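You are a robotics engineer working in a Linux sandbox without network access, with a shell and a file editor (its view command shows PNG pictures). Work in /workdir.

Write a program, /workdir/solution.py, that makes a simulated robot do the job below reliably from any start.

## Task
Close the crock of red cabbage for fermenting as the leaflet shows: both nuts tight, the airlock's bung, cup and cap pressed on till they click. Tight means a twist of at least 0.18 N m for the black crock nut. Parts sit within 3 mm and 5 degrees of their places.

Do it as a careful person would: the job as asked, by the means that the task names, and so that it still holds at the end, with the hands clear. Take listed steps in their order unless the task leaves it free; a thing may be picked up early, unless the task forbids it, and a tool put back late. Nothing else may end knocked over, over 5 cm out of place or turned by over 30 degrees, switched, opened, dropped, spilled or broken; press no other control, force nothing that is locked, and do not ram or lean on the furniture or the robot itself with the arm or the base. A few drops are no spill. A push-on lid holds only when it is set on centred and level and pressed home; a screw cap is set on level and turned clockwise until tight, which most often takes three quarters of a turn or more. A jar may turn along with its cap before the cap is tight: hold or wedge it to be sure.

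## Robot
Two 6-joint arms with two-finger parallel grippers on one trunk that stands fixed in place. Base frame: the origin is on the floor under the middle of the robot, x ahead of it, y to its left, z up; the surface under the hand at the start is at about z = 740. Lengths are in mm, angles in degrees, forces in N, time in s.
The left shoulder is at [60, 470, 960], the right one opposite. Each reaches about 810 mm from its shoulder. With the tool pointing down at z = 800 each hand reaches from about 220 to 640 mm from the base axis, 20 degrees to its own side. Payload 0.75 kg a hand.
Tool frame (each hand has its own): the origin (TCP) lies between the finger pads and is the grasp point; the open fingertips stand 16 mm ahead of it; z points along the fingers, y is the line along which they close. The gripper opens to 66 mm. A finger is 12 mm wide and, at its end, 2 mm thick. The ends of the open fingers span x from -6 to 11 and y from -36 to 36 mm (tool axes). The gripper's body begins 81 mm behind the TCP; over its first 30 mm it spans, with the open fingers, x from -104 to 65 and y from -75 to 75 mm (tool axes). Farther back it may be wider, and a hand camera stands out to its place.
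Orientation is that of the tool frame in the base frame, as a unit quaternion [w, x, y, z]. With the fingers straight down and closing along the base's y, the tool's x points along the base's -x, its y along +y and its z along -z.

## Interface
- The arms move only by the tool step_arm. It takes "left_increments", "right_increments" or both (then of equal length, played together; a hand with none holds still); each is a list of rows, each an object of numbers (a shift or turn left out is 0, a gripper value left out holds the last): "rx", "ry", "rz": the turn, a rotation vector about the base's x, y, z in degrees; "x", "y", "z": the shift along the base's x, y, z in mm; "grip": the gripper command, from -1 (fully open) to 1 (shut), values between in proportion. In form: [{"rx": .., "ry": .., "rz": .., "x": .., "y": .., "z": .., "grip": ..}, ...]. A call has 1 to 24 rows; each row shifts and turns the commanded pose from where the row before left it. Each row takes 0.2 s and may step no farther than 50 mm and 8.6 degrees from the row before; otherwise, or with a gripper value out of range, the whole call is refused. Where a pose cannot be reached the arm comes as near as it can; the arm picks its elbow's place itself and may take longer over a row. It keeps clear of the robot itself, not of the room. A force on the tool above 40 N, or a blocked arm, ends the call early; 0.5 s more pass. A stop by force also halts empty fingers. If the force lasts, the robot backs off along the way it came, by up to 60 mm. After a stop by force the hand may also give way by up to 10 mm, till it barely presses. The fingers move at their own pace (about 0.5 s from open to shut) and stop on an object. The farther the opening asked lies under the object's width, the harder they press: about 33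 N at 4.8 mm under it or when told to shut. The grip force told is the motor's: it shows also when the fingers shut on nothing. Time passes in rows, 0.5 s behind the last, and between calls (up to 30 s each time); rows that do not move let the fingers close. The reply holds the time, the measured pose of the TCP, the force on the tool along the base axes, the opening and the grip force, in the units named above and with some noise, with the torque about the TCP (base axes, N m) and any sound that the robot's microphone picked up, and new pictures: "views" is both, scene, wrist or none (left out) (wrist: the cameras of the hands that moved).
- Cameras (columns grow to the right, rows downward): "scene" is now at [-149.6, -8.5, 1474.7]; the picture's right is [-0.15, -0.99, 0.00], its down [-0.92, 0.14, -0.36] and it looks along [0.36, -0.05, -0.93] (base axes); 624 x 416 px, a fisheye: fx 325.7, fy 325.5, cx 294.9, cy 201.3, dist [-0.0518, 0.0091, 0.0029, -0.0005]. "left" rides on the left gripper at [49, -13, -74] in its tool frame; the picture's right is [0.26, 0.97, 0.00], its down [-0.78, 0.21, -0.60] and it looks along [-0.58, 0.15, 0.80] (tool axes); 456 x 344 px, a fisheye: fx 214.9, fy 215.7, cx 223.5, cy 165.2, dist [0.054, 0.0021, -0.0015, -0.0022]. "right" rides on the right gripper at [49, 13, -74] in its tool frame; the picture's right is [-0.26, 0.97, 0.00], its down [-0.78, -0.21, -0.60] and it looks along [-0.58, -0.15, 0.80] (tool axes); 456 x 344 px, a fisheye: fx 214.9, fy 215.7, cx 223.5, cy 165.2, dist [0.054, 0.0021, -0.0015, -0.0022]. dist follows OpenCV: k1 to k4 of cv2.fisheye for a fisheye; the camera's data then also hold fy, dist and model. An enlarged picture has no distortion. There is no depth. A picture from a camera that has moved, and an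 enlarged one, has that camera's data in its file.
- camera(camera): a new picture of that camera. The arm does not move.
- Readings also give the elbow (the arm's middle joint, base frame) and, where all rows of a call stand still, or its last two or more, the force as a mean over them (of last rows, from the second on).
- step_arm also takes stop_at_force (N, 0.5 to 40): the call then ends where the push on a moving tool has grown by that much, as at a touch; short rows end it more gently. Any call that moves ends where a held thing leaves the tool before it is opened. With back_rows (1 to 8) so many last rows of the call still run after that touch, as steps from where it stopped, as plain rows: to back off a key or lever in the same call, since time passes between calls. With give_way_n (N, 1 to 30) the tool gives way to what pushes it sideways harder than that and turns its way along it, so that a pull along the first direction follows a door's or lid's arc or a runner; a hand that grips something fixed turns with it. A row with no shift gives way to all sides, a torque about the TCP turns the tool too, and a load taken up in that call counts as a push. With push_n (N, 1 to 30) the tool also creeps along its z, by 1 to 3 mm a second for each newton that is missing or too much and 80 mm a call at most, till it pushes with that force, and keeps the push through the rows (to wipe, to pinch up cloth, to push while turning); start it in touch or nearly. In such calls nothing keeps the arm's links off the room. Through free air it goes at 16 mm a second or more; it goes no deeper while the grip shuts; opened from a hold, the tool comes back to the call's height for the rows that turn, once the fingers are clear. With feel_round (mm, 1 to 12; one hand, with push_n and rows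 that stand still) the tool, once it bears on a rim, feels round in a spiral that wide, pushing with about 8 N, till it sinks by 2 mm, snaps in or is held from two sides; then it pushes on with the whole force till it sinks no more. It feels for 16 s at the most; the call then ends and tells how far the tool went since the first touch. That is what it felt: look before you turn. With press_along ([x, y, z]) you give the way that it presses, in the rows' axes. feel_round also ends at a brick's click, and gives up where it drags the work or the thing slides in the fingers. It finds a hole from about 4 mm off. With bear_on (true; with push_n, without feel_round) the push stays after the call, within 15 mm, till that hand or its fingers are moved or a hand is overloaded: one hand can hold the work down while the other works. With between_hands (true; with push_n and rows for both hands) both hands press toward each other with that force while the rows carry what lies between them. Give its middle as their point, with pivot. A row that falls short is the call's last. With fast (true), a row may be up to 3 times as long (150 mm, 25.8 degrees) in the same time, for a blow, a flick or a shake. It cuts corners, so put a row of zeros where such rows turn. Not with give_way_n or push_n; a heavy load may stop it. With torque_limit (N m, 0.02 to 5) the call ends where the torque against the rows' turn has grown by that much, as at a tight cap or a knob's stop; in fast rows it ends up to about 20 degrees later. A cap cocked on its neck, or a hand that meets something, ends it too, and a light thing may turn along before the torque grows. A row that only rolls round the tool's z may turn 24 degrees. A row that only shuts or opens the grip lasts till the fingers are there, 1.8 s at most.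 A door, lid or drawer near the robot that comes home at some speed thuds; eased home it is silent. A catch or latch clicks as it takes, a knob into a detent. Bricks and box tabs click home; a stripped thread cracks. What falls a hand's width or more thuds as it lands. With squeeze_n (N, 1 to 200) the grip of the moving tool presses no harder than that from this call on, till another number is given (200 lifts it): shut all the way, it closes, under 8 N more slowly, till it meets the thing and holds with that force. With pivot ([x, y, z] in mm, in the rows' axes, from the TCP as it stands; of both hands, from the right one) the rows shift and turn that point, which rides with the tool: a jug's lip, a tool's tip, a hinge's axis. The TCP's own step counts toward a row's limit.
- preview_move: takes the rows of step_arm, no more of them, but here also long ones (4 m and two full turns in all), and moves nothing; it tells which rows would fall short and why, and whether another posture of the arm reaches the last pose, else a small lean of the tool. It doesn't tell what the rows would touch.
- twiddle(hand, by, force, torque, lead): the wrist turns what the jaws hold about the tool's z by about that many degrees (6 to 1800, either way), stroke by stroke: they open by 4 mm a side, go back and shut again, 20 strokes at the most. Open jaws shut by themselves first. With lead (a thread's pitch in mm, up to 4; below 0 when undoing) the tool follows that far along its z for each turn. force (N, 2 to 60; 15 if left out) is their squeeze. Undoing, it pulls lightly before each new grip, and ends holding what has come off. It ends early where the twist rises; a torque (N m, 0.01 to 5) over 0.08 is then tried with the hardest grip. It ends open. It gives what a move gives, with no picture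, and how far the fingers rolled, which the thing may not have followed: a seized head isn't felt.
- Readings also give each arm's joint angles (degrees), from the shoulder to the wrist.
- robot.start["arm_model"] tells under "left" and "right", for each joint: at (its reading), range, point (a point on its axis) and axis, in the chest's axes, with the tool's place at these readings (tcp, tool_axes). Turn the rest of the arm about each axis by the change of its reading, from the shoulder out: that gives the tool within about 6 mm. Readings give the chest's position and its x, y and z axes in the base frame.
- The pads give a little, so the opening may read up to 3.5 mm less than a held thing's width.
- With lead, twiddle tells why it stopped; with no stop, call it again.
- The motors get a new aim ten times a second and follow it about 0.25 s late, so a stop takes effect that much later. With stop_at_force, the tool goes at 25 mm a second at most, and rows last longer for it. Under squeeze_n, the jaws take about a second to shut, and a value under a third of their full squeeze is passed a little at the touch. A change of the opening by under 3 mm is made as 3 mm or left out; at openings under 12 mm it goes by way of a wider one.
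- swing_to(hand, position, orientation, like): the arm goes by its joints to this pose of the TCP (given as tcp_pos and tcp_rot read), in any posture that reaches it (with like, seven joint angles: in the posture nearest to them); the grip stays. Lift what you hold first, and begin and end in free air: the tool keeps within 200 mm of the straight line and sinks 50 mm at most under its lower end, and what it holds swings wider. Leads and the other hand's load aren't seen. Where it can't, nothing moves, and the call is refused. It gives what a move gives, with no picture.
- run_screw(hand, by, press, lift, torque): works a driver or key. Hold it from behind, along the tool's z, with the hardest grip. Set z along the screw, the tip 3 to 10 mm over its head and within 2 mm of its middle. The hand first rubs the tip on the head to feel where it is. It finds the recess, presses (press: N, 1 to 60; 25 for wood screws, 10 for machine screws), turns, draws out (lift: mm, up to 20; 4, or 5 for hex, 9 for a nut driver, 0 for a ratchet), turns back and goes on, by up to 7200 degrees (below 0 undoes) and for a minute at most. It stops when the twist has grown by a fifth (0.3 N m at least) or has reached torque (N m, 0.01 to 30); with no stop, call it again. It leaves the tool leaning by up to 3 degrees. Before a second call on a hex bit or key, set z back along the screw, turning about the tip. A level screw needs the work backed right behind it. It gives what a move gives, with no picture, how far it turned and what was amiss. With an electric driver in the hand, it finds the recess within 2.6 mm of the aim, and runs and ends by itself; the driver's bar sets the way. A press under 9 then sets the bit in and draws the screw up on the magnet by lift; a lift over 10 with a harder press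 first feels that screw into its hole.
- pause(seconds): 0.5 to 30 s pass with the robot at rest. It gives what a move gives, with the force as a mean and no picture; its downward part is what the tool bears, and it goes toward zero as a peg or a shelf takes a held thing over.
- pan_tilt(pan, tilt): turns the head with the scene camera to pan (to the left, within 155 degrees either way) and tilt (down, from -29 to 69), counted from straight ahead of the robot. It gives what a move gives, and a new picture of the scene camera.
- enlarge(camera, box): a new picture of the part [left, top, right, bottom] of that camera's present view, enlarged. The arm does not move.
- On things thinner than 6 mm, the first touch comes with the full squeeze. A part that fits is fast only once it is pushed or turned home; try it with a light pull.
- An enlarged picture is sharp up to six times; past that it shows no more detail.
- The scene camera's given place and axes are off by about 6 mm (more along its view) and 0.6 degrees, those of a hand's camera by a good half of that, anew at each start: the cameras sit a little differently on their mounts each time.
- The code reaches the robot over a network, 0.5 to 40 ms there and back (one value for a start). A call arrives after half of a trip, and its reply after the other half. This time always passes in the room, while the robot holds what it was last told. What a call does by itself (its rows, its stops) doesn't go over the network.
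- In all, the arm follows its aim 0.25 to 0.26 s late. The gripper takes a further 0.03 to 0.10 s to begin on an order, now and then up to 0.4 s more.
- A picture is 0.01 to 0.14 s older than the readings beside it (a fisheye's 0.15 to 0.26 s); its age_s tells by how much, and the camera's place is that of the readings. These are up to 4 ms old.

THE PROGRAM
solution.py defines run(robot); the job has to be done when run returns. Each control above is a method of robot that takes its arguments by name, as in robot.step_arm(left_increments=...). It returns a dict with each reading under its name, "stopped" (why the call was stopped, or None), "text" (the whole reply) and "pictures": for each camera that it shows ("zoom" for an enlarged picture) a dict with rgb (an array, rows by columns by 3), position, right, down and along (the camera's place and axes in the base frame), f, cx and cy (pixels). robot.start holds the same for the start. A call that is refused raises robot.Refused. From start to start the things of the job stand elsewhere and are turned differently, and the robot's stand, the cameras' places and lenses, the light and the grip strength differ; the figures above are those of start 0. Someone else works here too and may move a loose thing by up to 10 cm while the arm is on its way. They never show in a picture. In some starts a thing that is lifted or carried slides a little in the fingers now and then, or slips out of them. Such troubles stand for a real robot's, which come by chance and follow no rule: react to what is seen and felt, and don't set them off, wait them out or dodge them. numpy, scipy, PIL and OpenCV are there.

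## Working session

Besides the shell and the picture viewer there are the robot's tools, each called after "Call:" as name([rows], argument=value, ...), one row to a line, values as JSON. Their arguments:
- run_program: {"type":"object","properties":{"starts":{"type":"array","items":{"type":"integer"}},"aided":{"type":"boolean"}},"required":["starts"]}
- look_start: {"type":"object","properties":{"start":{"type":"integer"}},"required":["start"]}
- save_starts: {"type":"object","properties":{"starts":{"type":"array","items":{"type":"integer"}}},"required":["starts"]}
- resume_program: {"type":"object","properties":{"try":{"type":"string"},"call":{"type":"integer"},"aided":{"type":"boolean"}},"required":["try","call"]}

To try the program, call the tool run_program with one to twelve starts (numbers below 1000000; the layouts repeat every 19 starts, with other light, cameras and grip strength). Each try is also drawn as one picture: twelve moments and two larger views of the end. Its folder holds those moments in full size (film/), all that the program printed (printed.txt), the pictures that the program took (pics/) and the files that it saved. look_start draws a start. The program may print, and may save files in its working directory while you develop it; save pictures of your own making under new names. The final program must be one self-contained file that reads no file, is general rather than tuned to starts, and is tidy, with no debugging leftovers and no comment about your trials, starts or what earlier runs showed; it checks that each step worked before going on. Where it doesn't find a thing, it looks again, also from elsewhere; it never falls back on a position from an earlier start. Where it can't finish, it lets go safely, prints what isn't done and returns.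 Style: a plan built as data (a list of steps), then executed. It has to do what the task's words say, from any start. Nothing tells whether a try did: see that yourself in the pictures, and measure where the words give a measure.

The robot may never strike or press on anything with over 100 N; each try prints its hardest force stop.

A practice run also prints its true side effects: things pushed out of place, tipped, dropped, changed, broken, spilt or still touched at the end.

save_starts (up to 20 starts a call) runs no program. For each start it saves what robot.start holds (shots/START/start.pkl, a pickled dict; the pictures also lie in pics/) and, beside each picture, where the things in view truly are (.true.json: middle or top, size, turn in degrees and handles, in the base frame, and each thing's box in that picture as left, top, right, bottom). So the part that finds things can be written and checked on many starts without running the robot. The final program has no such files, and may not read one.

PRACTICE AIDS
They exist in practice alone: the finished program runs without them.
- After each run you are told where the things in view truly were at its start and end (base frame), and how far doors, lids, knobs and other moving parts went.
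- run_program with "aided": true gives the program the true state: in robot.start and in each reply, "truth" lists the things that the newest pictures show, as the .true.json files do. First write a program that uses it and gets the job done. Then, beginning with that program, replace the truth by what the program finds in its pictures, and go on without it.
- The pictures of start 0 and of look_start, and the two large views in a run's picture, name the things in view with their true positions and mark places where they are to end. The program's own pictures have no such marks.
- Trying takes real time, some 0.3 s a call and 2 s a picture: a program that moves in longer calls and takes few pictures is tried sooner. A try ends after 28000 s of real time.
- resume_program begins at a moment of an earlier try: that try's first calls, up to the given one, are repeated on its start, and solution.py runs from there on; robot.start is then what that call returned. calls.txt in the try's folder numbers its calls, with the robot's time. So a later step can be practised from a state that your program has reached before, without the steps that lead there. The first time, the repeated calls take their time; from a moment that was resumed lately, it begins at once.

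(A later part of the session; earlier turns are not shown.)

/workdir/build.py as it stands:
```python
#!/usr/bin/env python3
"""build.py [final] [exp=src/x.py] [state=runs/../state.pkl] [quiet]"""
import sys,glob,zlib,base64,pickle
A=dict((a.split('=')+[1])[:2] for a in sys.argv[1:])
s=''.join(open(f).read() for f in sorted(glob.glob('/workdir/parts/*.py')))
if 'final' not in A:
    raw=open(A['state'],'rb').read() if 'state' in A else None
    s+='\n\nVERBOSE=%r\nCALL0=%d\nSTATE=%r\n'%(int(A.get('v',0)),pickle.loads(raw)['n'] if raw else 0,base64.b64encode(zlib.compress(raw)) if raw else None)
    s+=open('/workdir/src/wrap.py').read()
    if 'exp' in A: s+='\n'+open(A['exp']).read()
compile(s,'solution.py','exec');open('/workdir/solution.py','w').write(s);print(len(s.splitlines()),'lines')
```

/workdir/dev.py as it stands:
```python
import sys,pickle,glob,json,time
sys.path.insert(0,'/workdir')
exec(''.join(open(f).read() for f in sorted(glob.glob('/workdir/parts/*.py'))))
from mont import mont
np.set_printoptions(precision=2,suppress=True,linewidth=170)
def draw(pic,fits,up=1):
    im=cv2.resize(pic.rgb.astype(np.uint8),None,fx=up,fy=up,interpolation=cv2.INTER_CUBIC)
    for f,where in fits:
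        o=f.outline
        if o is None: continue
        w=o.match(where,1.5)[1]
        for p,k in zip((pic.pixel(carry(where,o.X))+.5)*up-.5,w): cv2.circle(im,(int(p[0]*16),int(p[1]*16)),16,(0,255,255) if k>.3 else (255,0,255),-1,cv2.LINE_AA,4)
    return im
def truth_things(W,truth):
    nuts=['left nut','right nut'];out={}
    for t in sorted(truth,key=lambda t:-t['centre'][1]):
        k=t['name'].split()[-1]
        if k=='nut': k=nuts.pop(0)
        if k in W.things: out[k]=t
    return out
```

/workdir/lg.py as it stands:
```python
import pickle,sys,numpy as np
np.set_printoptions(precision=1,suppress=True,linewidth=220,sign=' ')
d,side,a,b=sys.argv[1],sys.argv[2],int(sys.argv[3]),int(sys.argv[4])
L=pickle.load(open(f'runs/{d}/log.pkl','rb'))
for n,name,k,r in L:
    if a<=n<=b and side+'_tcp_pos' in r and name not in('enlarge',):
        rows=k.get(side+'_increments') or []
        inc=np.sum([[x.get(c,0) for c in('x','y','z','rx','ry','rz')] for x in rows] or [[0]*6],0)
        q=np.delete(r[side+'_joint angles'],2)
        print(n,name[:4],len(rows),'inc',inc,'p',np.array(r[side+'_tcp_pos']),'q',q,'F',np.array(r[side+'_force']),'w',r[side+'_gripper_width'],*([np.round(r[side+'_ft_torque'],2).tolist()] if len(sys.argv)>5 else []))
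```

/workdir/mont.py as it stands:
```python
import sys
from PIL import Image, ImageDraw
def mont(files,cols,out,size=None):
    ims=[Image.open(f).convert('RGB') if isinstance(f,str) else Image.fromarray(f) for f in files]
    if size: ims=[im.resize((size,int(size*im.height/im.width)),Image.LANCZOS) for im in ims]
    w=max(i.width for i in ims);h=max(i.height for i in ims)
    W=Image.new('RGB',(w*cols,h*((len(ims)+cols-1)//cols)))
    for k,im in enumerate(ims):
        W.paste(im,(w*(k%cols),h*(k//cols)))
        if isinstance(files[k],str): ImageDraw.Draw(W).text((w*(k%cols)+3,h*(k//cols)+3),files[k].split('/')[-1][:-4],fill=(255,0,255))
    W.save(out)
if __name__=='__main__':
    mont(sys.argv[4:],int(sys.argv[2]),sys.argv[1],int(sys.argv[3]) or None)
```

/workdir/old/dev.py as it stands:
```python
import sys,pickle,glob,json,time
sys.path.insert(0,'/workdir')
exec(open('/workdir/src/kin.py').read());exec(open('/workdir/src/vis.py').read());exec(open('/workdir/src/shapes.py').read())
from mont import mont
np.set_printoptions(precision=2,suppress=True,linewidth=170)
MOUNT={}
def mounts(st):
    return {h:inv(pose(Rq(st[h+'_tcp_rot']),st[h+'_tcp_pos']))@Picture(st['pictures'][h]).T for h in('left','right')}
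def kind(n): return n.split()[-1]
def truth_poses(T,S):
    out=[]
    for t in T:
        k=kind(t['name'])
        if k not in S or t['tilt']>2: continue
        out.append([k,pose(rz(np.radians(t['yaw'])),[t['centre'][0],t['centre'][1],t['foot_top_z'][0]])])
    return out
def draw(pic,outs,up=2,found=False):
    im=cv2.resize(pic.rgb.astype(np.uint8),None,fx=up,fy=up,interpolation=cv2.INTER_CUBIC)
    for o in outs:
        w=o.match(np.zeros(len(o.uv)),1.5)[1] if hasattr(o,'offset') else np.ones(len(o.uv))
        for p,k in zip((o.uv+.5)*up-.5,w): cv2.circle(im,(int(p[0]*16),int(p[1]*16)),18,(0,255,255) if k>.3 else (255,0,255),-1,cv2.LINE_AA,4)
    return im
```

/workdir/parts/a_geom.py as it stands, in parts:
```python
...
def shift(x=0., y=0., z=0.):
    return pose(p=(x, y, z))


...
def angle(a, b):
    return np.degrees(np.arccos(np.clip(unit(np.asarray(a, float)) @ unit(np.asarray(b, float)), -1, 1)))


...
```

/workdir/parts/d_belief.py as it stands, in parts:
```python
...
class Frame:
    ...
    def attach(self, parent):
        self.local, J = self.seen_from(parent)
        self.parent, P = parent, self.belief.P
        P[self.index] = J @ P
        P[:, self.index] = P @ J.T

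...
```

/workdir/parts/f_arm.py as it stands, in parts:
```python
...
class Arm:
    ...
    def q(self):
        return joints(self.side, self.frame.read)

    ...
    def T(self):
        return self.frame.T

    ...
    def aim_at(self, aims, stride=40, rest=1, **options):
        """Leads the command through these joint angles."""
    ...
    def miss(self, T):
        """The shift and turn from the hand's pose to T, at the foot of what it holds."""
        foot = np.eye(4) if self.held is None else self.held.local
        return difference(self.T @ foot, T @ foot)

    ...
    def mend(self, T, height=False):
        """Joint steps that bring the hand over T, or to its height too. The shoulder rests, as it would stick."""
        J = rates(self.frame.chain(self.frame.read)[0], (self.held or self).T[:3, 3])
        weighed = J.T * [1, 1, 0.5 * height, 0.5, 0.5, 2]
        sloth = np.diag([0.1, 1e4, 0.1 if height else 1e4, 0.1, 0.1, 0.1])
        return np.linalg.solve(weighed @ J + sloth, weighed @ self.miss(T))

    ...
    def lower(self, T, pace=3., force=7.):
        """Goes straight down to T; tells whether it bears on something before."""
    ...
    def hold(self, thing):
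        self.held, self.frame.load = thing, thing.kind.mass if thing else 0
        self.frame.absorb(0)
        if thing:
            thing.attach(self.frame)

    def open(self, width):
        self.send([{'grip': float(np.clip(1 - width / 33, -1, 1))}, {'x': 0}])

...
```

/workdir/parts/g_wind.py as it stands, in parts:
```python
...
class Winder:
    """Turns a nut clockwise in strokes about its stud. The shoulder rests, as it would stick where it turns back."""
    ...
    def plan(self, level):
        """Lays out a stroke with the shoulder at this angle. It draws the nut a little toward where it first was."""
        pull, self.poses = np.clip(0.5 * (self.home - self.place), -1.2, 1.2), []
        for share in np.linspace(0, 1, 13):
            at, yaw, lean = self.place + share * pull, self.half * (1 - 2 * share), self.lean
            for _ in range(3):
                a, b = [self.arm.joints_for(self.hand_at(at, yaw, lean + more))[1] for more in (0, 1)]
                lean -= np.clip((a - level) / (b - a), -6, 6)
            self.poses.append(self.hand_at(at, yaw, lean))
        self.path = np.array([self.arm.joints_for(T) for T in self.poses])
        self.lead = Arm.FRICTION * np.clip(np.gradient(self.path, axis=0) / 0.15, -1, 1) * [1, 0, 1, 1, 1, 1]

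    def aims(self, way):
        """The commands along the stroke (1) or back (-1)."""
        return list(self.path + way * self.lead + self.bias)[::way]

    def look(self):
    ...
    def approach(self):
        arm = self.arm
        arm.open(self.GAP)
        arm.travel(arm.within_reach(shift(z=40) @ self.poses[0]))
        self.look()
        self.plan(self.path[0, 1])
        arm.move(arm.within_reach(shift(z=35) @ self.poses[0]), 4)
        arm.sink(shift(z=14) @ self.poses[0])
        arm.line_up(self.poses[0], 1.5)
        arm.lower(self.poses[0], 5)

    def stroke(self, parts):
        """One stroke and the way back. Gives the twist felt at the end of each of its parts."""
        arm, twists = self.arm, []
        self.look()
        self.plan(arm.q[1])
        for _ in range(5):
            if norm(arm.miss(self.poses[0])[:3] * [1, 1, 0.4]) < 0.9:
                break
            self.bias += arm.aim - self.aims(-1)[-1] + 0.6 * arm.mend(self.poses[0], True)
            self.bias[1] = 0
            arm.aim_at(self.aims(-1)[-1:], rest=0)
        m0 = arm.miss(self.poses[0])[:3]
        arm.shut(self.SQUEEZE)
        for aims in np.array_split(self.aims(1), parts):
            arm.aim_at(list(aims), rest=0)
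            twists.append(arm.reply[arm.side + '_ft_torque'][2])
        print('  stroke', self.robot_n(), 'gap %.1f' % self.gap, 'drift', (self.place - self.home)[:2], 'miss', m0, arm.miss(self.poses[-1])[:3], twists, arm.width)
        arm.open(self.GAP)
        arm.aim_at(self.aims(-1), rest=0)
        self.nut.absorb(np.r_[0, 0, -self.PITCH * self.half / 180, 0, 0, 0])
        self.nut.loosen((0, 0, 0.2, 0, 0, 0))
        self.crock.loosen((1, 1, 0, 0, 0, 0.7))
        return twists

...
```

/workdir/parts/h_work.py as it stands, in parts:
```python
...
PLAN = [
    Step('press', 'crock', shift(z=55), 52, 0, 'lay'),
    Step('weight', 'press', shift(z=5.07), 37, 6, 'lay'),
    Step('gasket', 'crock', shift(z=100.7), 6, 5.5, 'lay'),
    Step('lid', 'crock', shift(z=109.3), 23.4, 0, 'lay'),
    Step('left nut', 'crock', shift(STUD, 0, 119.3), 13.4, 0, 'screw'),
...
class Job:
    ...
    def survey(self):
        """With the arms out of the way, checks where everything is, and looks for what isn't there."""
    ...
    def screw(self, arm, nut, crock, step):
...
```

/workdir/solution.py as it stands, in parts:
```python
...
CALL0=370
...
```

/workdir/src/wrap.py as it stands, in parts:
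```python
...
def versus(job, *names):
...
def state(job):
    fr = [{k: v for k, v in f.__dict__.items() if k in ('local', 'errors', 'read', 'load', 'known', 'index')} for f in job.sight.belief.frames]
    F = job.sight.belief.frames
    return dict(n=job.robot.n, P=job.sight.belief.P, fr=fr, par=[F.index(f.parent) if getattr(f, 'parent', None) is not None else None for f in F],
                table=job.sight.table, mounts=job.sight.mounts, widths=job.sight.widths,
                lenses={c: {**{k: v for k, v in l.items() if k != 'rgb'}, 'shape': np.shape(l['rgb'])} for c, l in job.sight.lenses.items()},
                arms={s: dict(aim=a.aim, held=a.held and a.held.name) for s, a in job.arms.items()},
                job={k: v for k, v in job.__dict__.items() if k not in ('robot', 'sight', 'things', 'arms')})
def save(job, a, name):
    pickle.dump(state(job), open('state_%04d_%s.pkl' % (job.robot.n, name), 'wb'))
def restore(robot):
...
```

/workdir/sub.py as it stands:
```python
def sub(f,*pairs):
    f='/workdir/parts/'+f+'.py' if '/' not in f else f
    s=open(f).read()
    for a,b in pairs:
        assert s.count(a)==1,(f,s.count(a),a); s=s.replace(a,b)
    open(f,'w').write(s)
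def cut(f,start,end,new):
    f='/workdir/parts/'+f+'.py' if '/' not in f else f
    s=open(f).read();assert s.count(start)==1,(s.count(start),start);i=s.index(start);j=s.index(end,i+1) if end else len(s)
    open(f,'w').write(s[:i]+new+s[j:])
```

```bash
cd /workdir && python3 lg.py 023_start3 right 745 800 t | cut -c1-210; python3 lg.py 023_start3 left 520 560 t | cut -c1-210
```

```text
745 step 1 inc [ 0.6 -0.5  0.3 -0.1 -0.1 -0.1] p [480.2 -22.8 880. ] q [ 44.7  57.5  31.5   6.4  82.9 -40.3] F [ 6.7  6.5  3.3] w 42.1 [-0.13, 0.2, 0.05]
746 step 4 inc [ 0  0  0  0  0  0] p [479.9 -22.7 879.6] q [ 44.8  57.4  31.7   6.3  82.8 -40.3] F [ 11.5  12.4   9.8] w 28.5 [-0.32, 0.07, 0.0]
747 step 13 inc [ -1.4   1.8   2.9  -1.   -6.4 -73.1] p [480.7 -24.7 882.4] q [ 50.5  57.7  31.1 -12.1  83.7  39.3] F [ -9.2 -13.6  -5.5] w 28.5 [0.47, -0.06, 0.06]
748 step 2 inc [ 0  0  0  0  0  0] p [478.9 -24.9 883.3] q [ 50.7  57.9  30.5 -12.3  84.6  39.6] F [-12.7 -16.   -2.5] w 42.5 [0.16, -0.17, 0.06]
749 step 13 inc [ 1.4 -1.8 -2.9  1.2  6.2 73.1] p [479.3 -23.7 874.6] q [ 44.8  57.9  31.7   6.1  82.8 -39.8] F [ 2.   2.3  0.8] w 42.5 [0.02, -0.08, -0.02]
751 step 1 inc [-2.  -1.8 -9.  -1.3  0.7  0.1] p [478.4 -26.  871.3] q [ 44.8  57.7  32.6   5.9  82.6 -40. ] F [ 5.2  5.9  2. ] w 42.5 [0.06, 0.04, -0.03]
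752 step 1 inc [ 0.3  1.1  5.8 -0.  -0.5  0.1] p [477.8 -27.7 872.6] q [ 44.8  58.   31.6   5.7  84.  -40. ] F [-12.8 -14.2  -2.9] w 42.5 [0.18, -0.09, -0.02]
753 step 1 inc [ 0.6  2.1  5.1  0.3 -0.6  0.1] p [478.3 -27.4 872.6] q [ 44.9  58.   31.6   5.3  83.8 -39.9] F [-7.9 -9.  -1.4] w 42.5 [-0.07, 0.13, 0.05]
754 step 1 inc [ 0.3  1.9  5.1  0.4 -0.4  0. ] p [480.3 -24.3 882.8] q [ 45.   58.4  29.    5.3  85.1 -39.7] F [-2.3 -3.   0.7] w 42.5 [-0.07, 0.16, 0.02]
755 step 1 inc [-0.7  0.2 -1.  -0.1  0.1  0. ] p [479.5 -23.3 882.1] q [ 45.1  58.2  29.6   5.3  84.6 -39.6] F [ 8.3  8.8  2.7] w 42.5 [-0.15, 0.22, 0.04]
756 step 4 inc [ 0  0  0  0  0  0] p [478.6 -22.2 882.2] q [ 45.2  58.6  28.7   5.2  85.3 -39.6] F [-14.3 -13.4  -0.3] w 28.9 [0.29, -0.17, -0.03]
757 step 13 inc [ -1.2   2.6   2.8   0.3  -5.8 -73.1] p [481.5 -24.4 884.6] q [ 50.4  59.7  26.7 -11.9  86.7  39. ] F [ 3.3  0.1  0.3] w 29.2 [0.06, 0.23, 0.01]
758 step 2 inc [ 0  0  0  0  0  0] p [477.5 -20.2 884.3] q [ 50.9  59.7  26.8 -11.8  86.6  39.1] F [ 1.2  1.1  1.8] w 42.1 [-0.21, 0.11, -0.06]
759 step 13 inc [ 1.2 -2.6 -2.8 -0.1  5.6 73.1] p [476.4 -22.8 869.4] q [ 45.5  59.2  30.    4.8  84.3 -39.4] F [ 13.8  14.8   1.1] w 42.1 [-0.22, 0.1, 0.0]
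761 step 1 inc [-0.3 -2.8 -8.7 -1.   1.  -0.1] p [476.  -25.1 870.7] q [ 45.3  59.6  28.7   5.1  85.9 -39.5] F [-11.6 -11.6  -2.7] w 42.1 [0.12, -0.24, -0.05]
762 step 1 inc [ 1.9  0.4  5.8  0.3 -0.5 -0.2] p [478.5 -23.5 879.7] q [ 45.2  60.   26.3   5.1  87.1 -39.4] F [ 5.4  6.7  2.1] w 42.1 [-0.15, 0.23, 0.05]
763 step 1 inc [ 0.5 -0.4  0.5 -0.1 -0.1 -0.1] p [479.3 -24.3 878.3] q [ 45.1  59.8  27.    5.1  86.6 -39.4] F [  9.3  10.    2.5] w 42.1 [-0.11, 0.16, 0.02]
764 step 4 inc [ 0  0  0  0  0  0] p [479.1 -24.  878. ] q [ 45.2  59.7  27.2   4.9  86.4 -39.5] F [-12.8 -11.1   0.3] w 28.5 [0.19, -0.17, 0.06]
765 step 13 inc [ -1.2   2.3   2.5   0.   -5.6 -73.1] p [481.  -24.5 880.2] q [ 50.2  61.5  23.8 -11.1  88.7  38.3] F [ 8.9  7.7  3.9] w 28.5 [0.02, 0.22, 0.03]
766 step 2 inc [ 0  0  0  0  0  0] p [480.4 -23.8 880. ] q [ 50.3  61.8  23.3 -11.   89.   38.5] F [ 3.   2.8  0.5] w 42.5 [-0.13, 0.01, -0.06]
767 step 13 inc [ 1.2 -2.3 -2.5  0.2  5.5 73.1] p [478.6 -24.6 870. ] q [ 45.3  60.4  27.3   4.4  86.3 -38.9] F [ 10.5  11.6   0.6] w 42.5 [-0.18, 0.13, -0.02]
769 step 1 inc [ 0.2 -0.2  2.9  0.1  0.2  0.1] p [477.8 -24.2 871.6] q [ 45.2  61.1  25.8   5.   87.5 -39. ] F [-7.8 -7.1 -3.2] w 42.5 [0.12, -0.23, -0.01]
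770 step 1 inc [ 1.7  0.1  5.9  0.3 -0.4  0.1] p [478.9 -25.4 872.8] q [ 45.1  60.7  26.2   5.   87.2 -39.5] F [ 8.2  9.2 -0.2] w 42.5 [-0.14, 0.2, 0.02]
771 step 1 inc [ 1.   0.8  5.2  0.4 -0.4 -0.1] p [479.6 -24.3 874.2] q [ 45.1  61.2  25.1   5.   87.7 -39.5] F [ 0.9  1.8 -3.3] w 42.5 [0.07, 0.05, -0.05]
772 step 1 inc [ 0.6  0.2  4.3  0.2 -0.2 -0.1] p [482.1 -23.5 879. ] q [ 45.   61.9  22.7   5.   88.8 -39.3] F [-0.3 -0.1 -3.6] w 42.5 [0.19, -0.15, 0.01]
773 step 1 inc [-0.7 -0.1  1.5 -0.1  0.  -0.1] p [481.5 -24.6 877.9] q [ 45.   61.7  23.3   5.   88.7 -39.2] F [ 2.   2.1 -3. ] w 42.5 [0.16, -0.11, 0.01]
774 step 4 inc [ 0  0  0  0  0  0] p [480.  -24.2 883.9] q [ 45.1  61.3  22.9   4.8  89.4 -39. ] F [-5.8 -5.3 -2.3] w 28.9 [0.26, -0.07, -0.02]
775 step 13 inc [ -0.7   3.1   3.1   1.6  -8.7 -73.5] p [487.  -17.9 902.1] q [ 50.9  57.   29.3 -13.5  83.   40.5] F [ 16.9  19.1   3.6] w 28.5 [0.23, 0.18, 0.02]
776 step 2 inc [ 0  0  0  0  0  0] p [482.9 -21.2 905.9] q [ 51.1  55.2  32.1 -13.7  82.6  40.8] F [-12.2 -15.7  -2.9] w 41.7 [0.24, -0.11, 0.07]
777 step 13 inc [ 0.7 -3.1 -3.1 -1.4  8.5 73.5] p [482.  -24.  880.7] q [ 45.1  62.   22.2   4.7  89.3 -38.8] F [ 13.4  13.9   0.3] w 41.7 [-0.23, 0.11, -0.02]
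779 step 2 inc [ 1.5  1.8 64.3  4.8 -3.4  0.1] p [485.4 -21.4 942.4] q [ 44.6  56.7  21.4   5.9  90.  -39.3] F [ 8.3  9.  -1.1] w 41.7 [0.03, -0.03, -0.04]
780 step 1 inc [ -2.9  -2.  -35.8  -1.8   2.3   0.2] p [480.9 -25.  923.2] q [ 44.6  53.6  31.    6.1  84.7 -39.9] F [ 8.3  8.4  3.4] w 41.7 [-0.22, 0.14, -0.04]
781 step 1 inc [ -0.2   0.4 -24.6  -0.2   0.7   0.2] p [481.1 -24.5 906.1] q [ 44.4  54.   33.4   6.7  82.4 -40.8] F [-11.7 -11.2  -0.5] w 41.7 [-0.21, 0.11, -0.03]
782 step 1 inc [ -0.5  -0.1 -14.6  -0.1   0.3  -0. ] p [482.9 -22.8 896.4] q [ 44.4  53.9  35.7   6.8  79.6 -41. ] F [ 2.9  3.1  3.4] w 41.7 [-0.21, 0.12, 0.02]
783 step 1 inc [-1.6 -1.  -8.9 -0.2  0.5  0.1] p [481.  -23.6 886.4] q [ 44.4  53.7  37.8   7.   78.  -41.1] F [ 3.3  3.8  2.1] w 41.7 [-0.18, 0.08, 0.02]
784 step 4 inc [ 0  0  0  0  0  0] p [478.9 -22.8 884.7] q [ 44.5  53.8  37.9   7.5  78.2 -41.1] F [-11.2  -9.8  -0.7] w 29.2 [0.18, -0.19, -0.05]
785 step 14 inc [ -1.2   2.4   3.8  -3.4 -10.  -73.1] p [488.6 -20.7 901.8] q [ 50.9  54.9  33.6 -14.4  80.1  40.7] F [ 17.5  18.2  12.6] w 29.2 [0.13, 0.1, -0.1]
786 step 2 inc [ 0  0  0  0  0  0] p [479.  -25.7 885.7] q [ 51.3  55.3  35.6 -14.4  81.   41.1] F [-13.7 -20.2  -3.1] w 42.5 [0.22, -0.11, 0.03]
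787 step 14 inc [ 1.2 -2.4 -3.8  3.6  9.9 73.1] p [473.8 -28.9 855.4] q [ 44.5  55.5  39.9   7.1  77.5 -40.7] F [ 6.4  6.5 -2.3] w 42.1 [-0.14, 0.08, 0.02]
789 step 1 inc [-1.7 -2.1  3.  -1.8  0.5  0.1] p [475.9 -29.8 867.9] q [ 44.5  55.7  37.1   6.4  80.3 -40.6] F [-6.1 -5.7 -4.1] w 42.1 [0.2, -0.11, -0.02]
790 step 1 inc [-1.1  0.4  9.6 -0.5 -0.4 -0. ] p [477.  -29.  880.9] q [ 44.7  56.1  33.8   5.9  83.1 -40.1] F [-8.1 -8.1 -3.8] w 42.1 [0.2, -0.12, 0.0]
791 step 1 inc [-1.3  0.5  1.8 -0.5 -0.3  0. ] p [475.9 -28.  882.6] q [ 45.   56.1  33.6   5.3  83.3 -39.7] F [-1.4 -1.6 -1.9] w 42.1 [0.19, -0.11, 0.03]
792 step 1 inc [-0.6 -0.1  0.8 -0.3 -0.1  0.1] p [475.5 -27.8 882.6] q [ 45.2  55.9  33.8   4.8  83.2 -39.5] F [ 11.8  10.9   1.2] w 42.1 [-0.01, 0.09, 0.05]
793 step 4 inc [ 0  0  0  0  0  0] p [472.9 -27.4 884.3] q [ 45.4  55.9  33.4   4.9  83.9 -39.4] F [ 11.9  11.6   4.2] w 28.9 [-0.22, 0.33, 0.02]
794 step 13 inc [  0.4   4.3   2.9   1.6  -6.  -73.5] p [478.4 -28.7 891. ] q [ 50.6  56.9  31.  -12.5  85.5  39.5] F [-10.1 -16.9  -5.7] w 28.9 [0.18, -0.04, 0.13]
795 step 2 inc [ 0  0  0  0  0  0] p [477.8 -24.9 895.5] q [ 50.9  57.1  29.8 -12.5  85.8  39.7] F [-10.9 -14.9  -2.8] w 41.7 [0.15, -0.08, 0.01]
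796 step 13 inc [-0.4 -4.3 -2.9 -1.4  5.9 73.5] p [474.3 -24.9 891.8] q [ 45.6  55.4  33.1   4.6  83.7 -39.1] F [ 9.6  9.2  1.9] w 41.7 [0.02, -0.07, 0.0]
798 step 1 inc [-2.6 -4.7 -6.4 -1.5  0.7 -0. ] p [470.9 -30.  885.3] q [ 45.5  55.2  34.6   4.3  84.1 -39.5] F [ 10.5  10.2   2.7] w 41.7 [-0.05, 0.13, 0.0]
799 step 1 inc [-0.2 -1.3 -2.8 -0.5 -0.  -0.1] p [471.1 -32.2 882.3] q [ 45.5  55.2  35.2   3.8  83.8 -39.2] F [ 7.5  7.9  1.9] w 41.7 [-0.01, 0.12, 0.01]
800 step 1 inc [-0.4  0.  -1.  -0.2 -0.1  0.1] p [471.8 -32.9 882.2] q [ 45.5  55.1  35.3   3.5  83.8 -39.2] F [ 9.7  9.1  2.4] w 41.7 [-0.11, 0.14, 0.03]
520 step 24 inc [  -4.8  -11.5    6.1   15.1   -3.1 -142.8] p [ 478.8  160.7  889.5] q [ 42.2  47.   51.1 -15.1  93.4 -62.1] F [-7.5  7.6 -9.4] w 28.9 [-0.4, -0.27, 0.02]
521 step 1 inc [-0.5 -0.6  0.4  2.9 -0.5 -6.1] p [ 478.7  160.8  889.2] q [ 43.4  47.   52.  -18.6  93.  -66.4] F [ 3.1 -2.2 -4.8] w 28.9 [-0.12, -0.02, 0.14]
522 step 2 inc [ 0  0  0  0  0  0] p [ 479.6  161.9  890.1] q [ 43.5  47.   51.9 -19.2  93.1 -67.1] F [-2.9  4.9 -2.7] w 41.7 [-0.26, -0.13, -0.05]
523 step 24 inc [  5.5  11.4  -5.7 -16.2   1.7 142.7] p [ 482.6  171.8  876.3] q [ 31.2  45.1  56.3  10.6  88.2  60.9] F [10.1 -6.3 -1.3] w 41.7 [0.01, -0.04, 0.01]
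524 step 1 inc [-0.3  0.7 -0.8 -1.6  2.3  6.2] p [ 483.5  172.9  876.3] q [ 30.   45.1  56.8  13.4  88.   65.5] F [10.6 -4.4 -1.6] w 41.7 [-0.01, -0.09, 0.0]
526 step 1 inc [-0.3  0.7  2.2  0.1  0.4  0.3] p [ 482.   173.5  876.6] q [ 29.8  45.1  56.9  13.8  88.4  66.2] F [ 5.1 -2.9 -4.2] w 41.7 [-0.06, -0.27, 0.03]
527 step 1 inc [ 0.8  0.3  2.5  0.  -0.1 -0.1] p [ 481.5  173.7  877.3] q [ 29.8  45.1  56.8  13.9  88.6  66.2] F [ 1.7 -1.  -4.8] w 41.7 [-0.13, -0.19, 0.09]
528 step 1 inc [ 1.1  0.2  2.1 -0.  -0.2 -0.1] p [ 482.   173.6  880.2] q [ 29.8  45.1  56.3  13.9  89.1  66.2] F [-1.9 -0.1 -4.9] w 41.7 [-0.14, -0.19, 0.07]
529 step 1 inc [ 0.9  0.2  0.4 -0.  -0.2 -0. ] p [ 482.9  174.1  880.8] q [ 29.7  45.   56.2  13.7  89.2  66.2] F [ 8.5 -5.2 -2.3] w 41.7 [0.06, 0.28, -0.02]
530 step 4 inc [ 0  0  0  0  0  0] p [ 483.6  174.5  880.9] q [ 29.7  45.   56.1  13.4  89.1  66. ] F [-4.6  1.  -3.5] w 28.5 [-0.15, -0.21, 0.08]
531 step 24 inc [  -5.   -12.     6.5   14.4   -1.8 -141.9] p [ 477.5  157.7  894.5] q [ 42.6  48.1  48.4 -15.3  96.  -62.1] F [ 1.5 -4.6 -9.3] w 28.5 [-0.12, 0.12, 0.1]
532 step 1 inc [-0.4 -0.5  0.3  2.1 -0.3 -6.1] p [ 479.5  160.9  891.2] q [ 43.3  48.   49.8 -18.4  95.  -66.3] F [ 5.2 -6.6 -7.3] w 28.9 [-0.07, 0.05, 0.15]
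533 step 2 inc [ 0  0  0  0  0  0] p [ 481.   162.4  892. ] q [ 43.3  48.   49.8 -19.1  94.9 -67.2] F [ 6.6 -5.7 -2.1] w 41.7 [-0.08, 0.01, -0.01]
534 step 24 inc [  5.6  12.   -6.1 -15.2   1.  141.9] p [ 486.6  174.3  882.4] q [ 30.5  46.4  53.   11.1  91.3  60.9] F [15.6 -8.3 -0.7] w 41.7 [0.2, 0.19, -0.07]
535 step 1 inc [-0.3  0.6 -0.7 -1.1  1.4  6.1] p [ 485.7  174.6  881.8] q [ 29.6  45.3  55.4  13.6  89.5  65.8] F [11.3 -5.8 -1.7] w 41.7 [0.07, 0.02, -0.03]
537 step 1 inc [-1.4 -0.1 -0.3  0.2  0.2  0.1] p [ 485.1  175.4  881.5] q [ 29.5  45.2  55.6  13.7  89.4  65.9] F [14.1 -8.7 -1.5] w 41.7 [0.1, 0.21, -0.1]
538 step 1 inc [-1.  -0.5 -0.5  0.1  0.1 -0. ] p [ 484.6  175.7  881.3] q [ 29.5  45.   56.   13.7  89.2  65.9] F [14.5 -8.9 -1.4] w 41.7 [0.16, 0.22, -0.1]
539 step 1 inc [-0.7 -0.7 -0.3  0.1  0.  -0. ] p [ 484.3  174.7  883.4] q [ 29.6  45.1  55.6  13.7  89.6  66.3] F [-2.4  1.7 -2.9] w 41.7 [-0.14, -0.17, 0.02]
540 step 1 inc [-0.5 -0.1 -1.6  0.  -0.  -0.2] p [ 483.6  174.5  880.7] q [ 29.7  45.   56.2  13.6  89.   66.3] F [13.8 -7.6 -1. ] w 41.7 [0.14, 0.21, -0.05]
541 step 4 inc [ 0  0  0  0  0  0] p [ 483.2  174.8  880.6] q [ 29.7  45.   56.3  13.5  89.   66.2] F [ 0.   0.7 -3.3] w 28.5 [-0.23, -0.27, 0.05]
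542 step 24 inc [  -3.6  -11.8    6.5   13.5   -1.2 -142.1] p [ 479.4  161.1  892.9] q [ 42.5  48.3  48.6 -16.3  96.  -61.4] F [ 3.8 -2.7 -6. ] w 28.5 [-0.01, 0.02, 0.13]
543 step 1 inc [-0.4 -0.5  0.3  2.  -0.2 -6.1] p [ 481.3  164.3  889. ] q [ 43.2  48.2  50.1 -19.2  94.9 -66.2] F [ 7.  -3.  -5.1] w 28.9 [0.02, 0.01, 0.11]
544 step 2 inc [ 0  0  0  0  0  0] p [ 478.6  160.9  889.5] q [ 43.8  48.1  50.2 -19.4  94.9 -66.5] F [ 6.8 -5.2 -1. ] w 41.7 [0.03, 0.12, 0.04]
545 step 24 inc [  4.3  11.8  -6.2 -14.2   0.5 142.1] p [ 482.9  172.9  880.8] q [ 30.8  46.1  53.9  11.1  91.   61.1] F [14.2 -9.3 -1.2] w 41.7 [0.17, 0.16, -0.07]
546 step 1 inc [-0.3  0.5 -0.7 -1.   1.2  6.1] p [ 483.1  174.1  879.7] q [ 29.8  45.4  55.6  13.4  89.6  65.6] F [14.6 -8.  -0.9] w 41.7 [0.13, 0.16, -0.12]
548 step 1 inc [ 1.1  1.3  0.5 -0.   0.1  0.5] p [ 482.9  174.2  879.6] q [ 29.8  45.3  55.8  13.5  89.5  66.3] F [12.  -6.9 -0.8] w 41.7 [0.16, 0.22, -0.12]
549 step 1 inc [ 1.3  1.3  0.7 -0.  -0.1  0.1] p [ 483.9  175.9  880.2] q [ 29.6  45.3  55.8  13.5  89.5  66.3] F [ 8.6 -6.1 -1.3] w 41.7 [-0.04, -0.01, 0.0]
550 step 1 inc [ 0.6  0.2  0.4 -0.1 -0.1 -0. ] p [ 484.8  175.5  881.2] q [ 29.5  45.3  55.5  13.5  89.6  66.3] F [-3.  1. -4.] w 41.7 [-0.09, -0.22, 0.06]
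551 step 4 inc [ 0  0  0  0  0  0] p [ 484.9  176.4  881.4] q [ 29.5  45.2  55.6  13.5  89.6  66.3] F [12.4 -6.5 -0.3] w 28.5 [0.36, 0.17, -0.12]
552 step 24 inc [  -5.2  -13.2    6.3   13.5   -1.6 -142. ] p [ 479.4  162.3  892. ] q [ 42.3  48.4  48.5 -16.1  96.3 -61.3] F [ 4.9 -4.4 -6.9] w 28.9 [-0.05, -0.01, 0.12]
553 step 1 inc [-0.4 -0.5  0.2  2.  -0.2 -6.1] p [ 480.7  164.4  889.7] q [ 43.1  48.3  49.8 -18.8  95.3 -65.9] F [ 11.7 -10.6   0.3] w 28.9 [0.01, -0.02, 0.18]
554 step 2 inc [ 0  0  0  0  0  0] p [ 480.3  164.5  887.5] q [ 43.2  48.1  50.5 -19.1  94.7 -66.5] F [ 14.  -12.6  -1.1] w 41.7 [0.2, 0.11, 0.11]
555 step 24 inc [  5.9  13.1  -5.8 -14.2   1.  142. ] p [ 484.7  175.3  882.1] q [ 30.4  45.9  54.   11.3  91.   61. ] F [12.3 -8.  -1. ] w 41.7 [0.13, 0.17, -0.08]
556 step 1 inc [-0.3  0.6 -0.6 -1.   1.2  6.1] p [ 483.9  175.7  881. ] q [ 29.6  44.8  56.4  13.5  88.9  65.9] F [14.2 -8.3 -0.7] w 41.7 [0.13, 0.19, -0.08]
558 step 4 inc [ 0  0  0  0  0  0] p [ 483.9  176.3  882.6] q [ 29.5  44.6  56.5  13.6  89.1  66.2] F [ 8.3 -5.6  0.6] w 28.5 [0.05, 0.16, 0.0]
559 step 24 inc [  -5.3  -12.1    6.2   13.8   -1.9 -142.1] p [ 479.7  162.   894.8] q [ 42.2  47.8  49.  -15.8  95.8 -61.7] F [ 1.6 -2.  -6.4] w 28.5 [-0.01, 0.07, 0.12]
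560 step 1 inc [-0.4 -0.5  0.3  2.2 -0.3 -6.1] p [ 481.1  164.3  892.3] q [ 43.   47.7  50.1 -18.6  95.  -66.2] F [ 6.1 -4.8 -6.1] w 28.5 [0.03, 0.09, 0.13]
```

View /workdir/runs/023_start3/film.png

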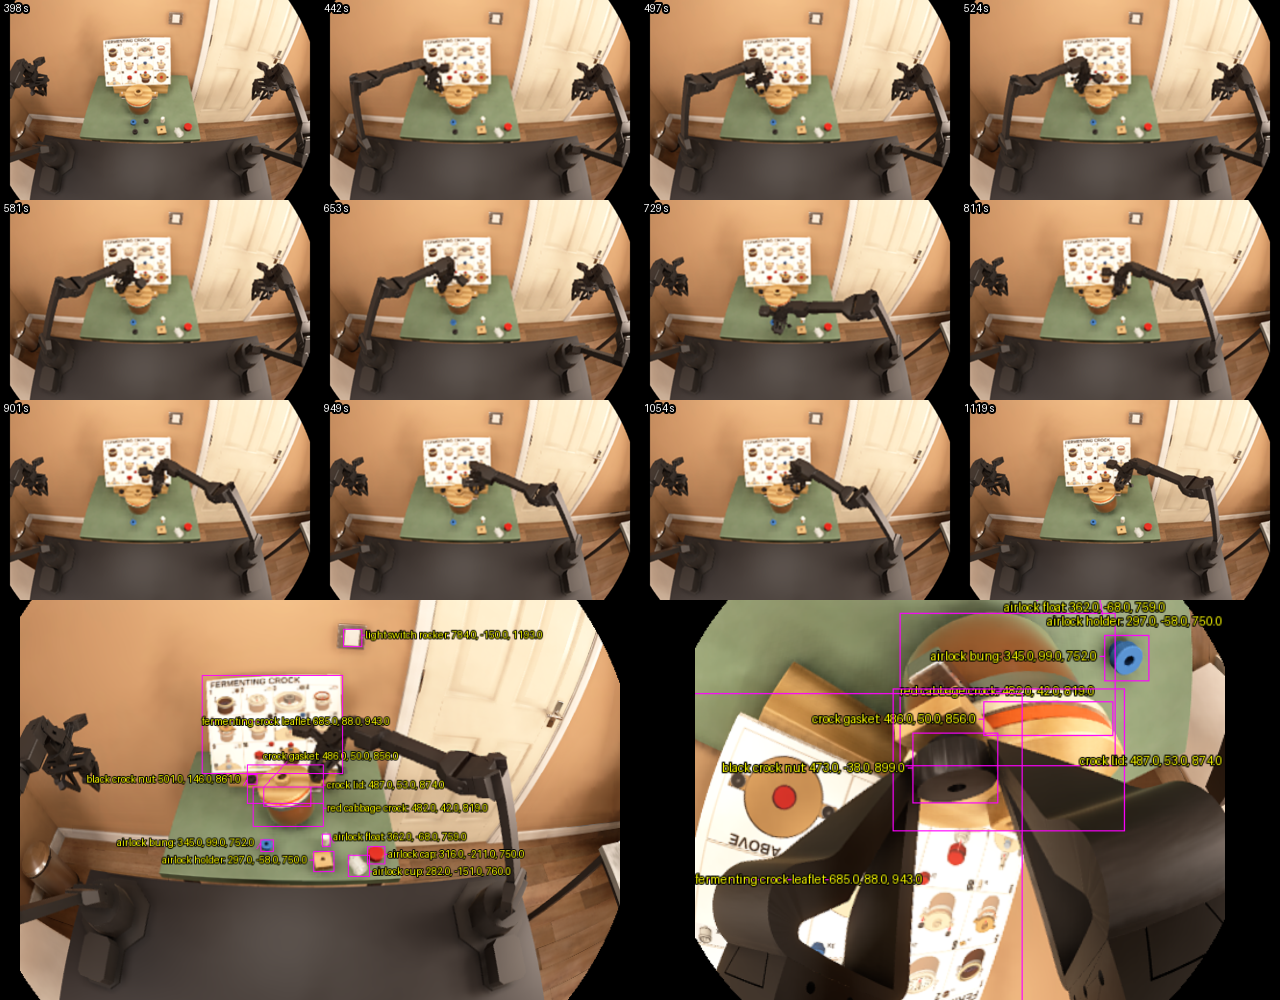

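```bash
cd /workdir && ls runs/023_start3/*.pkl && cat > off.py <<'EOF'
"""offline: job = load('runs/../state.pkl')"""
from dev import *
import base64,zlib
VERBOSE=0;CALL0=0;STATE=None
exec(open('/workdir/src/wrap.py').read())
def load(path,start=0):
    global STATE
    class R: pass
    r=R();r.start=pickle.load(open(f'/workdir/shots/{start}/start.pkl','rb'));r.n=0
    STATE=base64.b64encode(zlib.compress(open(path,'rb').read()))
    S=pickle.load(open(path,'rb'))
    return restore(r)
EOF
cat > tmp/t.py <<'EOF'
exec(open('off.py').read())
job=load('runs/023_start3/state_0418_screw.pkl')
nut=job.things['left nut'];arm=job.arms['left'];arm.hold(None);nut.attach(job.things['crock']);nut.local=PLAN[4].seat@shift(z=5)
w=Winder(job.sight,job.arms.values(),nut,PLAN[4].seat);print(w.lean,w.half,arm.frame.errors.round(2));print(w.path)
for lv in (44.6,47):
    w.plan(lv);print(w.path[::3],[angle(T[:3,2],(0,0,-1)).round(1) for T in w.poses])
L=pickle.load(open('runs/023_start3/log.pkl','rb'))
EOF
python3 tmp/t.py; python3 lg.py 023_start3 right 648 700 | cut -c1-170
```

```text
runs/023_start3/log.pkl
runs/023_start3/state_0370_carry_out.pkl
runs/023_start3/state_0418_screw.pkl
runs/023_start3/state_0572_carry_out.pkl
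runs/023_start3/state_0629_screw.pkl
0 75 [ 1.2  -0.4   0.21 -3.13 -2.    0.27  0.    0.01 -0.01  0.07 -0.14  0.    0.    0.    0.    0.    0.    0.   -1.79  3.61 -0.81 -0.07  0.08  0.05 -0.36  0.06  0.3   0.02 -0.01  0.01]
[[-36.49  38.46  65.98   2.4   77.93 -74.69]
 [-36.77  38.46  65.97   3.07  77.81 -62.64]
 [-36.89  38.46  65.97   3.29  77.69 -50.32]
 [-36.96  38.46  65.97   3.36  77.6  -37.92]
 [-37.01  38.46  65.97   3.36  77.53 -25.48]
 [-37.05  38.46  65.97   3.32  77.49 -13.02]
 [-37.09  38.46  65.97   3.27  77.48  -0.55]
 [-37.13  38.46  65.97   3.22  77.5   11.91]
 [-37.17  38.46  65.97   3.19  77.54  24.37]
 [-37.23  38.46  65.97   3.2   77.62  36.8 ]
 [-37.31  38.46  65.97   3.29  77.71  49.2 ]
 [-37.44  38.46  65.97   3.55  77.83  61.49]
 [-37.75  38.46  65.99   4.3   77.94  73.49]]
[[-30.2   43.66  58.63 -13.52  86.89 -66.04]
 [-34.98  44.6   55.26  -1.6   89.08 -35.36]
 [-37.08  44.6   55.09   3.24  89.05  -0.52]
 [-39.17  44.6   55.27   8.06  89.09  34.32]
 [-43.94  43.73  58.54  19.96  87.03  65.04]] [np.float64(18.0), np.float64(13.7), np.float64(10.2), np.float64(8.3), np.float64(7.3), np.float64(6.8), np.float64(6.6), np.float64(6.8), np.float64(7.3), np.float64(8.3), np.float64(10.2), np.float64(13.6), np.float64(18.0)]
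[[-30.2   43.66  58.63 -13.52  86.89 -66.04]
 [-34.37  47.    51.16  -3.14  93.17 -34.89]
 [-37.08  47.    50.87   3.23  93.2   -0.51]
 [-39.78  47.    51.17   9.57  93.18  33.87]
 [-43.94  43.73  58.54  19.96  87.03  65.04]] [np.float64(18.0), np.float64(18.0), np.float64(13.6), np.float64(11.2), np.float64(9.8), np.float64(9.2), np.float64(8.9), np.float64(9.2), np.float64(9.8), np.float64(11.2), np.float64(13.6), np.float64(18.0), np.float64(18.0)]
648 step 8 inc [ 0.9 -0.5 39.7 -0.2 -0.  -0.4] p [476.  -19.9 934.7] q [ 43.9  43.4  49.7  11.1  68.6 -35. ] F [-1.5 -1.  -6.3] w 35.9
650 step 2 inc [ 0  0  0  0  0  0] p [476.4 -20.1 935.8] q [ 43.9  43.3  49.7  11.1  68.6 -34.9] F [ 2.4  2.3 -4.2] w 41.7
651 step 9 inc [  0.1  -4.9 -38.4  -1.1   2.3   8.8] p [478.3 -25.4 926.2] q [ 42.2  44.5  49.4  14.9  69.8 -45.8] F [ 3.1  2.2  3.7] w 41.7
652 step 3 inc [-2.6  2.4 -7.9 -0.7  0.4  0.5] p [476.8 -25.5 916.1] q [ 42.3  45.5  49.4  14.9  70.  -45.8] F [-11.8 -10.8  -2. ] w 41.7
654 step 3 inc [-2.3  2.  -2.8 -0.  -0.4  0.3] p [475.3 -23.8 913.2] q [ 42.5  45.4  50.1  14.9  69.1 -46.1] F [ 2.   1.9  2.9] w 41.7
655 step 6 inc [ -2.    0.8 -24.7  -0.2   0.2   0.3] p [473.6 -21.9 894.3] q [ 42.9  45.8  53.1  14.8  65.4 -46.9] F [ 3.1  2.8  3.7] w 41.7
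656 step 1 inc [ 0.6 -0.4 -4.8  0.2  0.   0. ] p [471.8 -20.6 890.2] q [ 42.9  45.8  53.8  15.6  64.7 -47.8] F [ 2.1  3.8  3.7] w 41.7
657 step 1 inc [ 1.6 -1.2 -5.   0.  -0.1 -0.3] p [472. -21. 885.] q [ 42.9  45.9  54.7  15.6  63.6 -47.8] F [ 3.2  2.8  3.4] w 41.7
658 step 1 inc [ 1.3 -0.9 -4.8  0.1 -0.1 -0.1] p [473.3 -21.9 879.9] q [ 42.8  46.2  55.1  15.6  62.9 -48.1] F [ 1.8  3.3  4.5] w 41.7
659 step 1 inc [ 0.6 -0.3 -1.2  0.  -0.  -0.1] p [474.  -23.  877.3] q [ 42.7  46.5  55.1  15.6  62.9 -48.2] F [-2.  -0.6  1.7] w 41.7
661 step 4 inc [ 0  0  0  0  0  0] p [473.8 -23.2 875.2] q [ 42.7  46.5  55.4  15.7  62.5 -48.2] F [-6.7 -5.5  0.3] w 28.5
662 step 13 inc [ -2.3   3.4  11.5  -2.8  -8.4 -73.1] p [473.2 -23.2 880.3] q [ 53.4  47.2  53.9 -21.1  65.1  47.5] F [-1.1 -2.  -2.8] w 28.5
663 step 2 inc [ 0  0  0  0  0  0] p [473.6 -22.3 880.4] q [ 53.6  47.2  54.  -21.7  64.8  47.8] F [ 5.9  7.   2.1] w 42.1
664 step 13 inc [-0.4 -2.1 -4.8  3.5  8.4 73.6] p [471.  -22.8 870.4] q [ 42.8  47.1  55.2  15.8  63.1 -48.1] F [ 9.4  8.   2. ] w 42.1
666 step 1 inc [-0.2 -1.6 -1.7 -1.1  0.4 -0.1] p [469.9 -25.5 869.3] q [ 42.8  47.1  55.2  15.6  63.9 -48.2] F [-1.  -1.2 -1.3] w 42.1
667 step 1 inc [ 1.6  0.7  5.4 -0.3 -0.4 -0.2] p [471.9 -25.4 875.5] q [ 42.8  47.2  53.8  15.   65.1 -47.5] F [-10.2  -9.1  -3.1] w 42.1
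668 step 1 inc [ 0.5  0.8  1.8 -0.2 -0.4 -0.1] p [475.  -24.9 880.8] q [ 42.8  47.2  52.7  14.3  65.7 -46.6] F [-11.1 -10.   -2. ] w 42.1
669 step 1 inc [-1.3  0.5 -1.4 -0.3 -0.1  0.2] p [474.7 -24.  880.8] q [ 42.9  47.2  52.7  14.1  65.5 -46.6] F [-0.3 -1.6  0.7] w 42.1
670 step 1 inc [-1.1 -0.1 -1.4 -0.3 -0.   0.1] p [474.2 -23.2 880.4] q [ 43.1  47.2  52.8  13.8  65.3 -46.6] F [ 4.3  2.8  2.5] w 42.1
671 step 4 inc [ 0  0  0  0  0  0] p [471.9 -22.1 878.9] q [ 43.4  47.1  53.1  13.6  65.1 -46.4] F [ 10.2   8.    8. ] w 28.9
672 step 13 inc [  1.    4.2   5.1  -1.1  -8.3 -73.3] p [475.5 -22.7 883.6] q [ 53.1  47.8  52.1 -20.4  66.5  46.7] F [ 0.1 -2.8 -0.5] w 28.9
673 step 2 inc [ 0  0  0  0  0  0] p [473.2 -20.3 884.2] q [ 53.6  47.8  52.1 -20.9  66.4  46.9] F [ 3.4  3.4  1.6] w 42.1
674 step 13 inc [-1.  -4.2 -5.1  1.3  8.2 73.3] p [470.9 -22.5 871.2] q [ 43.5  47.9  53.   13.4  65.2 -46.3] F [ 9.8  9.8  1.2] w 42.1
676 step 1 inc [-0.5 -2.1 -4.1 -1.1  0.8 -0.2] p [468.8 -23.9 872.6] q [ 43.5  48.   52.4  13.4  66.6 -46.3] F [-10.4  -9.8  -2.5] w 42.1
677 step 1 inc [ 2.  -0.1  3.8 -0.1 -0.3 -0.3] p [470.2 -25.2 873.5] q [ 43.4  48.   52.2  13.   66.9 -46. ] F [-8.  -7.  -2.8] w 42.1
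678 step 1 inc [ 1.2  0.6  3.3  0.  -0.3 -0.2] p [471.7 -25.1 876.4] q [ 43.4  48.   51.6  12.8  67.3 -45.2] F [-6.6 -7.7 -2.1] w 42.1
679 step 1 inc [ 0.3  0.6  1.6 -0.1 -0.3  0.1] p [474.7 -25.6 878.9] q [ 43.3  48.1  51.   12.1  67.5 -45.1] F [-9.5 -9.9 -2.5] w 42.1
680 step 1 inc [-1.5  0.9  0.1 -0.   0.1  0.2] p [474.  -24.8 879.4] q [ 43.4  48.1  50.9  12.2  67.6 -45. ] F [-8.9 -9.4 -2.2] w 42.1
681 step 4 inc [ 0  0  0  0  0  0] p [472.4 -24.  879.8] q [ 43.5  48.   50.9  12.3  67.7 -45. ] F [ 2.1  1.5  3.9] w 28.9
682 step 13 inc [  1.5   3.7   4.7  -0.6  -7.7 -73.6] p [475.7 -23.1 884.6] q [ 52.7  49.2  48.7 -18.7  69.8  45.1] F [-13.7 -19.9  -3.2] w 28.5
683 step 2 inc [ 0  0  0  0  0  0] p [476.3 -19.5 889.4] q [ 53.1  49.2  47.9 -19.4  69.8  45.7] F [ -8.4 -12.4  -0.3] w 41.3
684 step 13 inc [-1.5 -3.7 -4.7  0.9  7.6 73.6] p [471.2 -22.1 871.2] q [ 43.8  49.2  50.1  11.8  67.9 -44.6] F [ 11.8  12.1   0. ] w 41.3
686 step 1 inc [-1.  -2.8 -9.3 -1.5  1.  -0. ] p [470.5 -24.2 874.2] q [ 43.7  49.3  49.3  12.   69.5 -44.8] F [-12.3 -10.3  -2.1] w 41.3
687 step 1 inc [ 1.3 -0.2  2.5 -0.3 -0.4 -0.2] p [471.9 -25.1 874.8] q [ 43.7  49.3  49.1  11.6  69.6 -44.5] F [-11.4  -9.9  -1.6] w 41.3
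688 step 1 inc [ 0.5  0.3  2.1 -0.2 -0.3 -0. ] p [473.  -26.4 874.9] q [ 43.6  49.3  49.   11.   69.8 -44.1] F [-9.5 -8.6 -2.7] w 41.3
689 step 1 inc [-0.2  1.1  2.1 -0.  -0.2  0.2] p [474.  -25.8 878.2] q [ 43.7  49.4  48.3  10.9  70.3 -44. ] F [-10.3 -11.   -2.7] w 41.3
690 step 1 inc [-0.8  0.7  0.2 -0.1 -0.1  0.1] p [473.  -25.1 878.4] q [ 43.8  49.4  48.3  10.8  70.3 -43.9] F [-6.2 -6.5 -1.4] w 41.3
691 step 4 inc [ 0  0  0  0  0  0] p [473.  -25.2 878.3] q [ 43.9  49.4  48.2  10.4  70.3 -43.8] F [-4.8 -5.9 -0.1] w 28.9
692 step 13 inc [  1.3   3.7   4.5  -0.3  -7.6 -73.4] p [475.2 -23.5 882.2] q [ 52.4  50.2  47.  -17.3  71.4  44.1] F [ -8.7 -12.6  -1.4] w 28.9
693 step 2 inc [ 0  0  0  0  0  0] p [474.5 -21.7 883.1] q [ 52.6  50.2  46.7 -17.4  71.4  44.2] F [ -8.  -10.9  -2.4] w 41.7
694 step 13 inc [-1.3 -3.7 -4.5  0.6  7.5 73.4] p [472.2 -23.2 873.5] q [ 44.2  50.1  47.6  10.2  70.4 -43.5] F [ 0.8  1.6 -0.9] w 41.7
696 step 1 inc [-0.3 -1.4 -7.1 -0.8  0.8 -0.1] p [471.8 -23.7 873.7] q [ 44.1  50.2  47.6  10.5  70.7 -43.7] F [-7.9 -7.5 -1.6] w 41.7
697 step 1 inc [ 1.5  0.3  3.7  0.1 -0.3 -0.1] p [472.2 -23.1 877.6] q [ 44.   50.3  46.6  10.5  71.6 -43.7] F [-13.1 -11.5  -1.9] w 41.7
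698 step 1 inc [ 1.3  0.   1.4  0.  -0.3 -0.2] p [473.6 -24.  877.7] q [ 44.   50.2  46.7  10.2  71.5 -43.5] F [ 2.3  1.8  1. ] w 41.7
699 step 1 inc [ 0.5  0.5  1.3  0.1 -0.1 -0.1] p [473.9 -24.  877.8] q [ 44.   50.3  46.6  10.1  71.5 -43.5] F [-11.4 -10.7  -2.5] w 41.7
700 step 1 inc [ 0.3  0.5  1.3  0.1 -0.1 -0.1] p [473.6 -24.3 877.9] q [ 44.   50.3  46.5  10.1  71.7 -43.4] F [ -9.4 -10.   -2.4] w 41.7
```

```bash
cd /workdir && cat > tmp/ed.py <<'EOF'
from sub import *
sub('g_wind',('''        return list(self.path + way * self.lead + self.bias)[::way]
''','''        aims = self.path + way * self.lead + self.bias
        aims[:, 1] = self.arm.aim[1]
        return list(aims[::way])
'''),
(''' * np.clip(np.gradient(self.path, axis=0) / 0.15, -1, 1) * [1, 0, 1, 1, 1, 1]''',''' * np.clip(np.gradient(self.path, axis=0) / 0.15, -1, 1)'''),
('''        arm.lower(self.poses[0], 5)
''','''        arm.lower(self.poses[0], 5)
        arm.aim_at([arm.aim - [0, 0.6, 0, 0, 0, 0]])
'''),
('''        for _ in range(5):
            if norm(arm.miss(self.poses[0])[:3] * [1, 1, 0.4]) < 0.9:
                break
            self.bias += arm.aim - self.aims(-1)[-1] + 0.6 * arm.mend(self.poses[0], True)
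            self.bias[1] = 0
            arm.aim_at(self.aims(-1)[-1:], rest=0)
''','''        for _ in range(5):
            if norm(arm.miss(self.poses[0])[:3] * [1, 1, 0.4]) < 0.9:
                break
            arm.aim_at([arm.aim + 0.6 * arm.mend(self.poses[0], True)], rest=0)
        self.bias += arm.aim - self.aims(-1)[-1]
'''),
("twists, arm.width)","twists, arm.width, arm.q[1:3].round(1))"))
EOF
PYTHONPATH=. python3 tmp/ed.py
cat > src/x4.py <<'EOF'
def experiment(robot):
    job=restore(robot)
    job.screw(job.arms['right'],job.things['right nut'],job.things['crock'],PLAN[5])
    job.survey();versus(job,'left nut','right nut','lid','crock');save(job,0,'end')
EOF
python3 build.py exp=src/x4.py state=runs/023_start3/state_0629_screw.pkl v=0
```

```text
1580 lines
```

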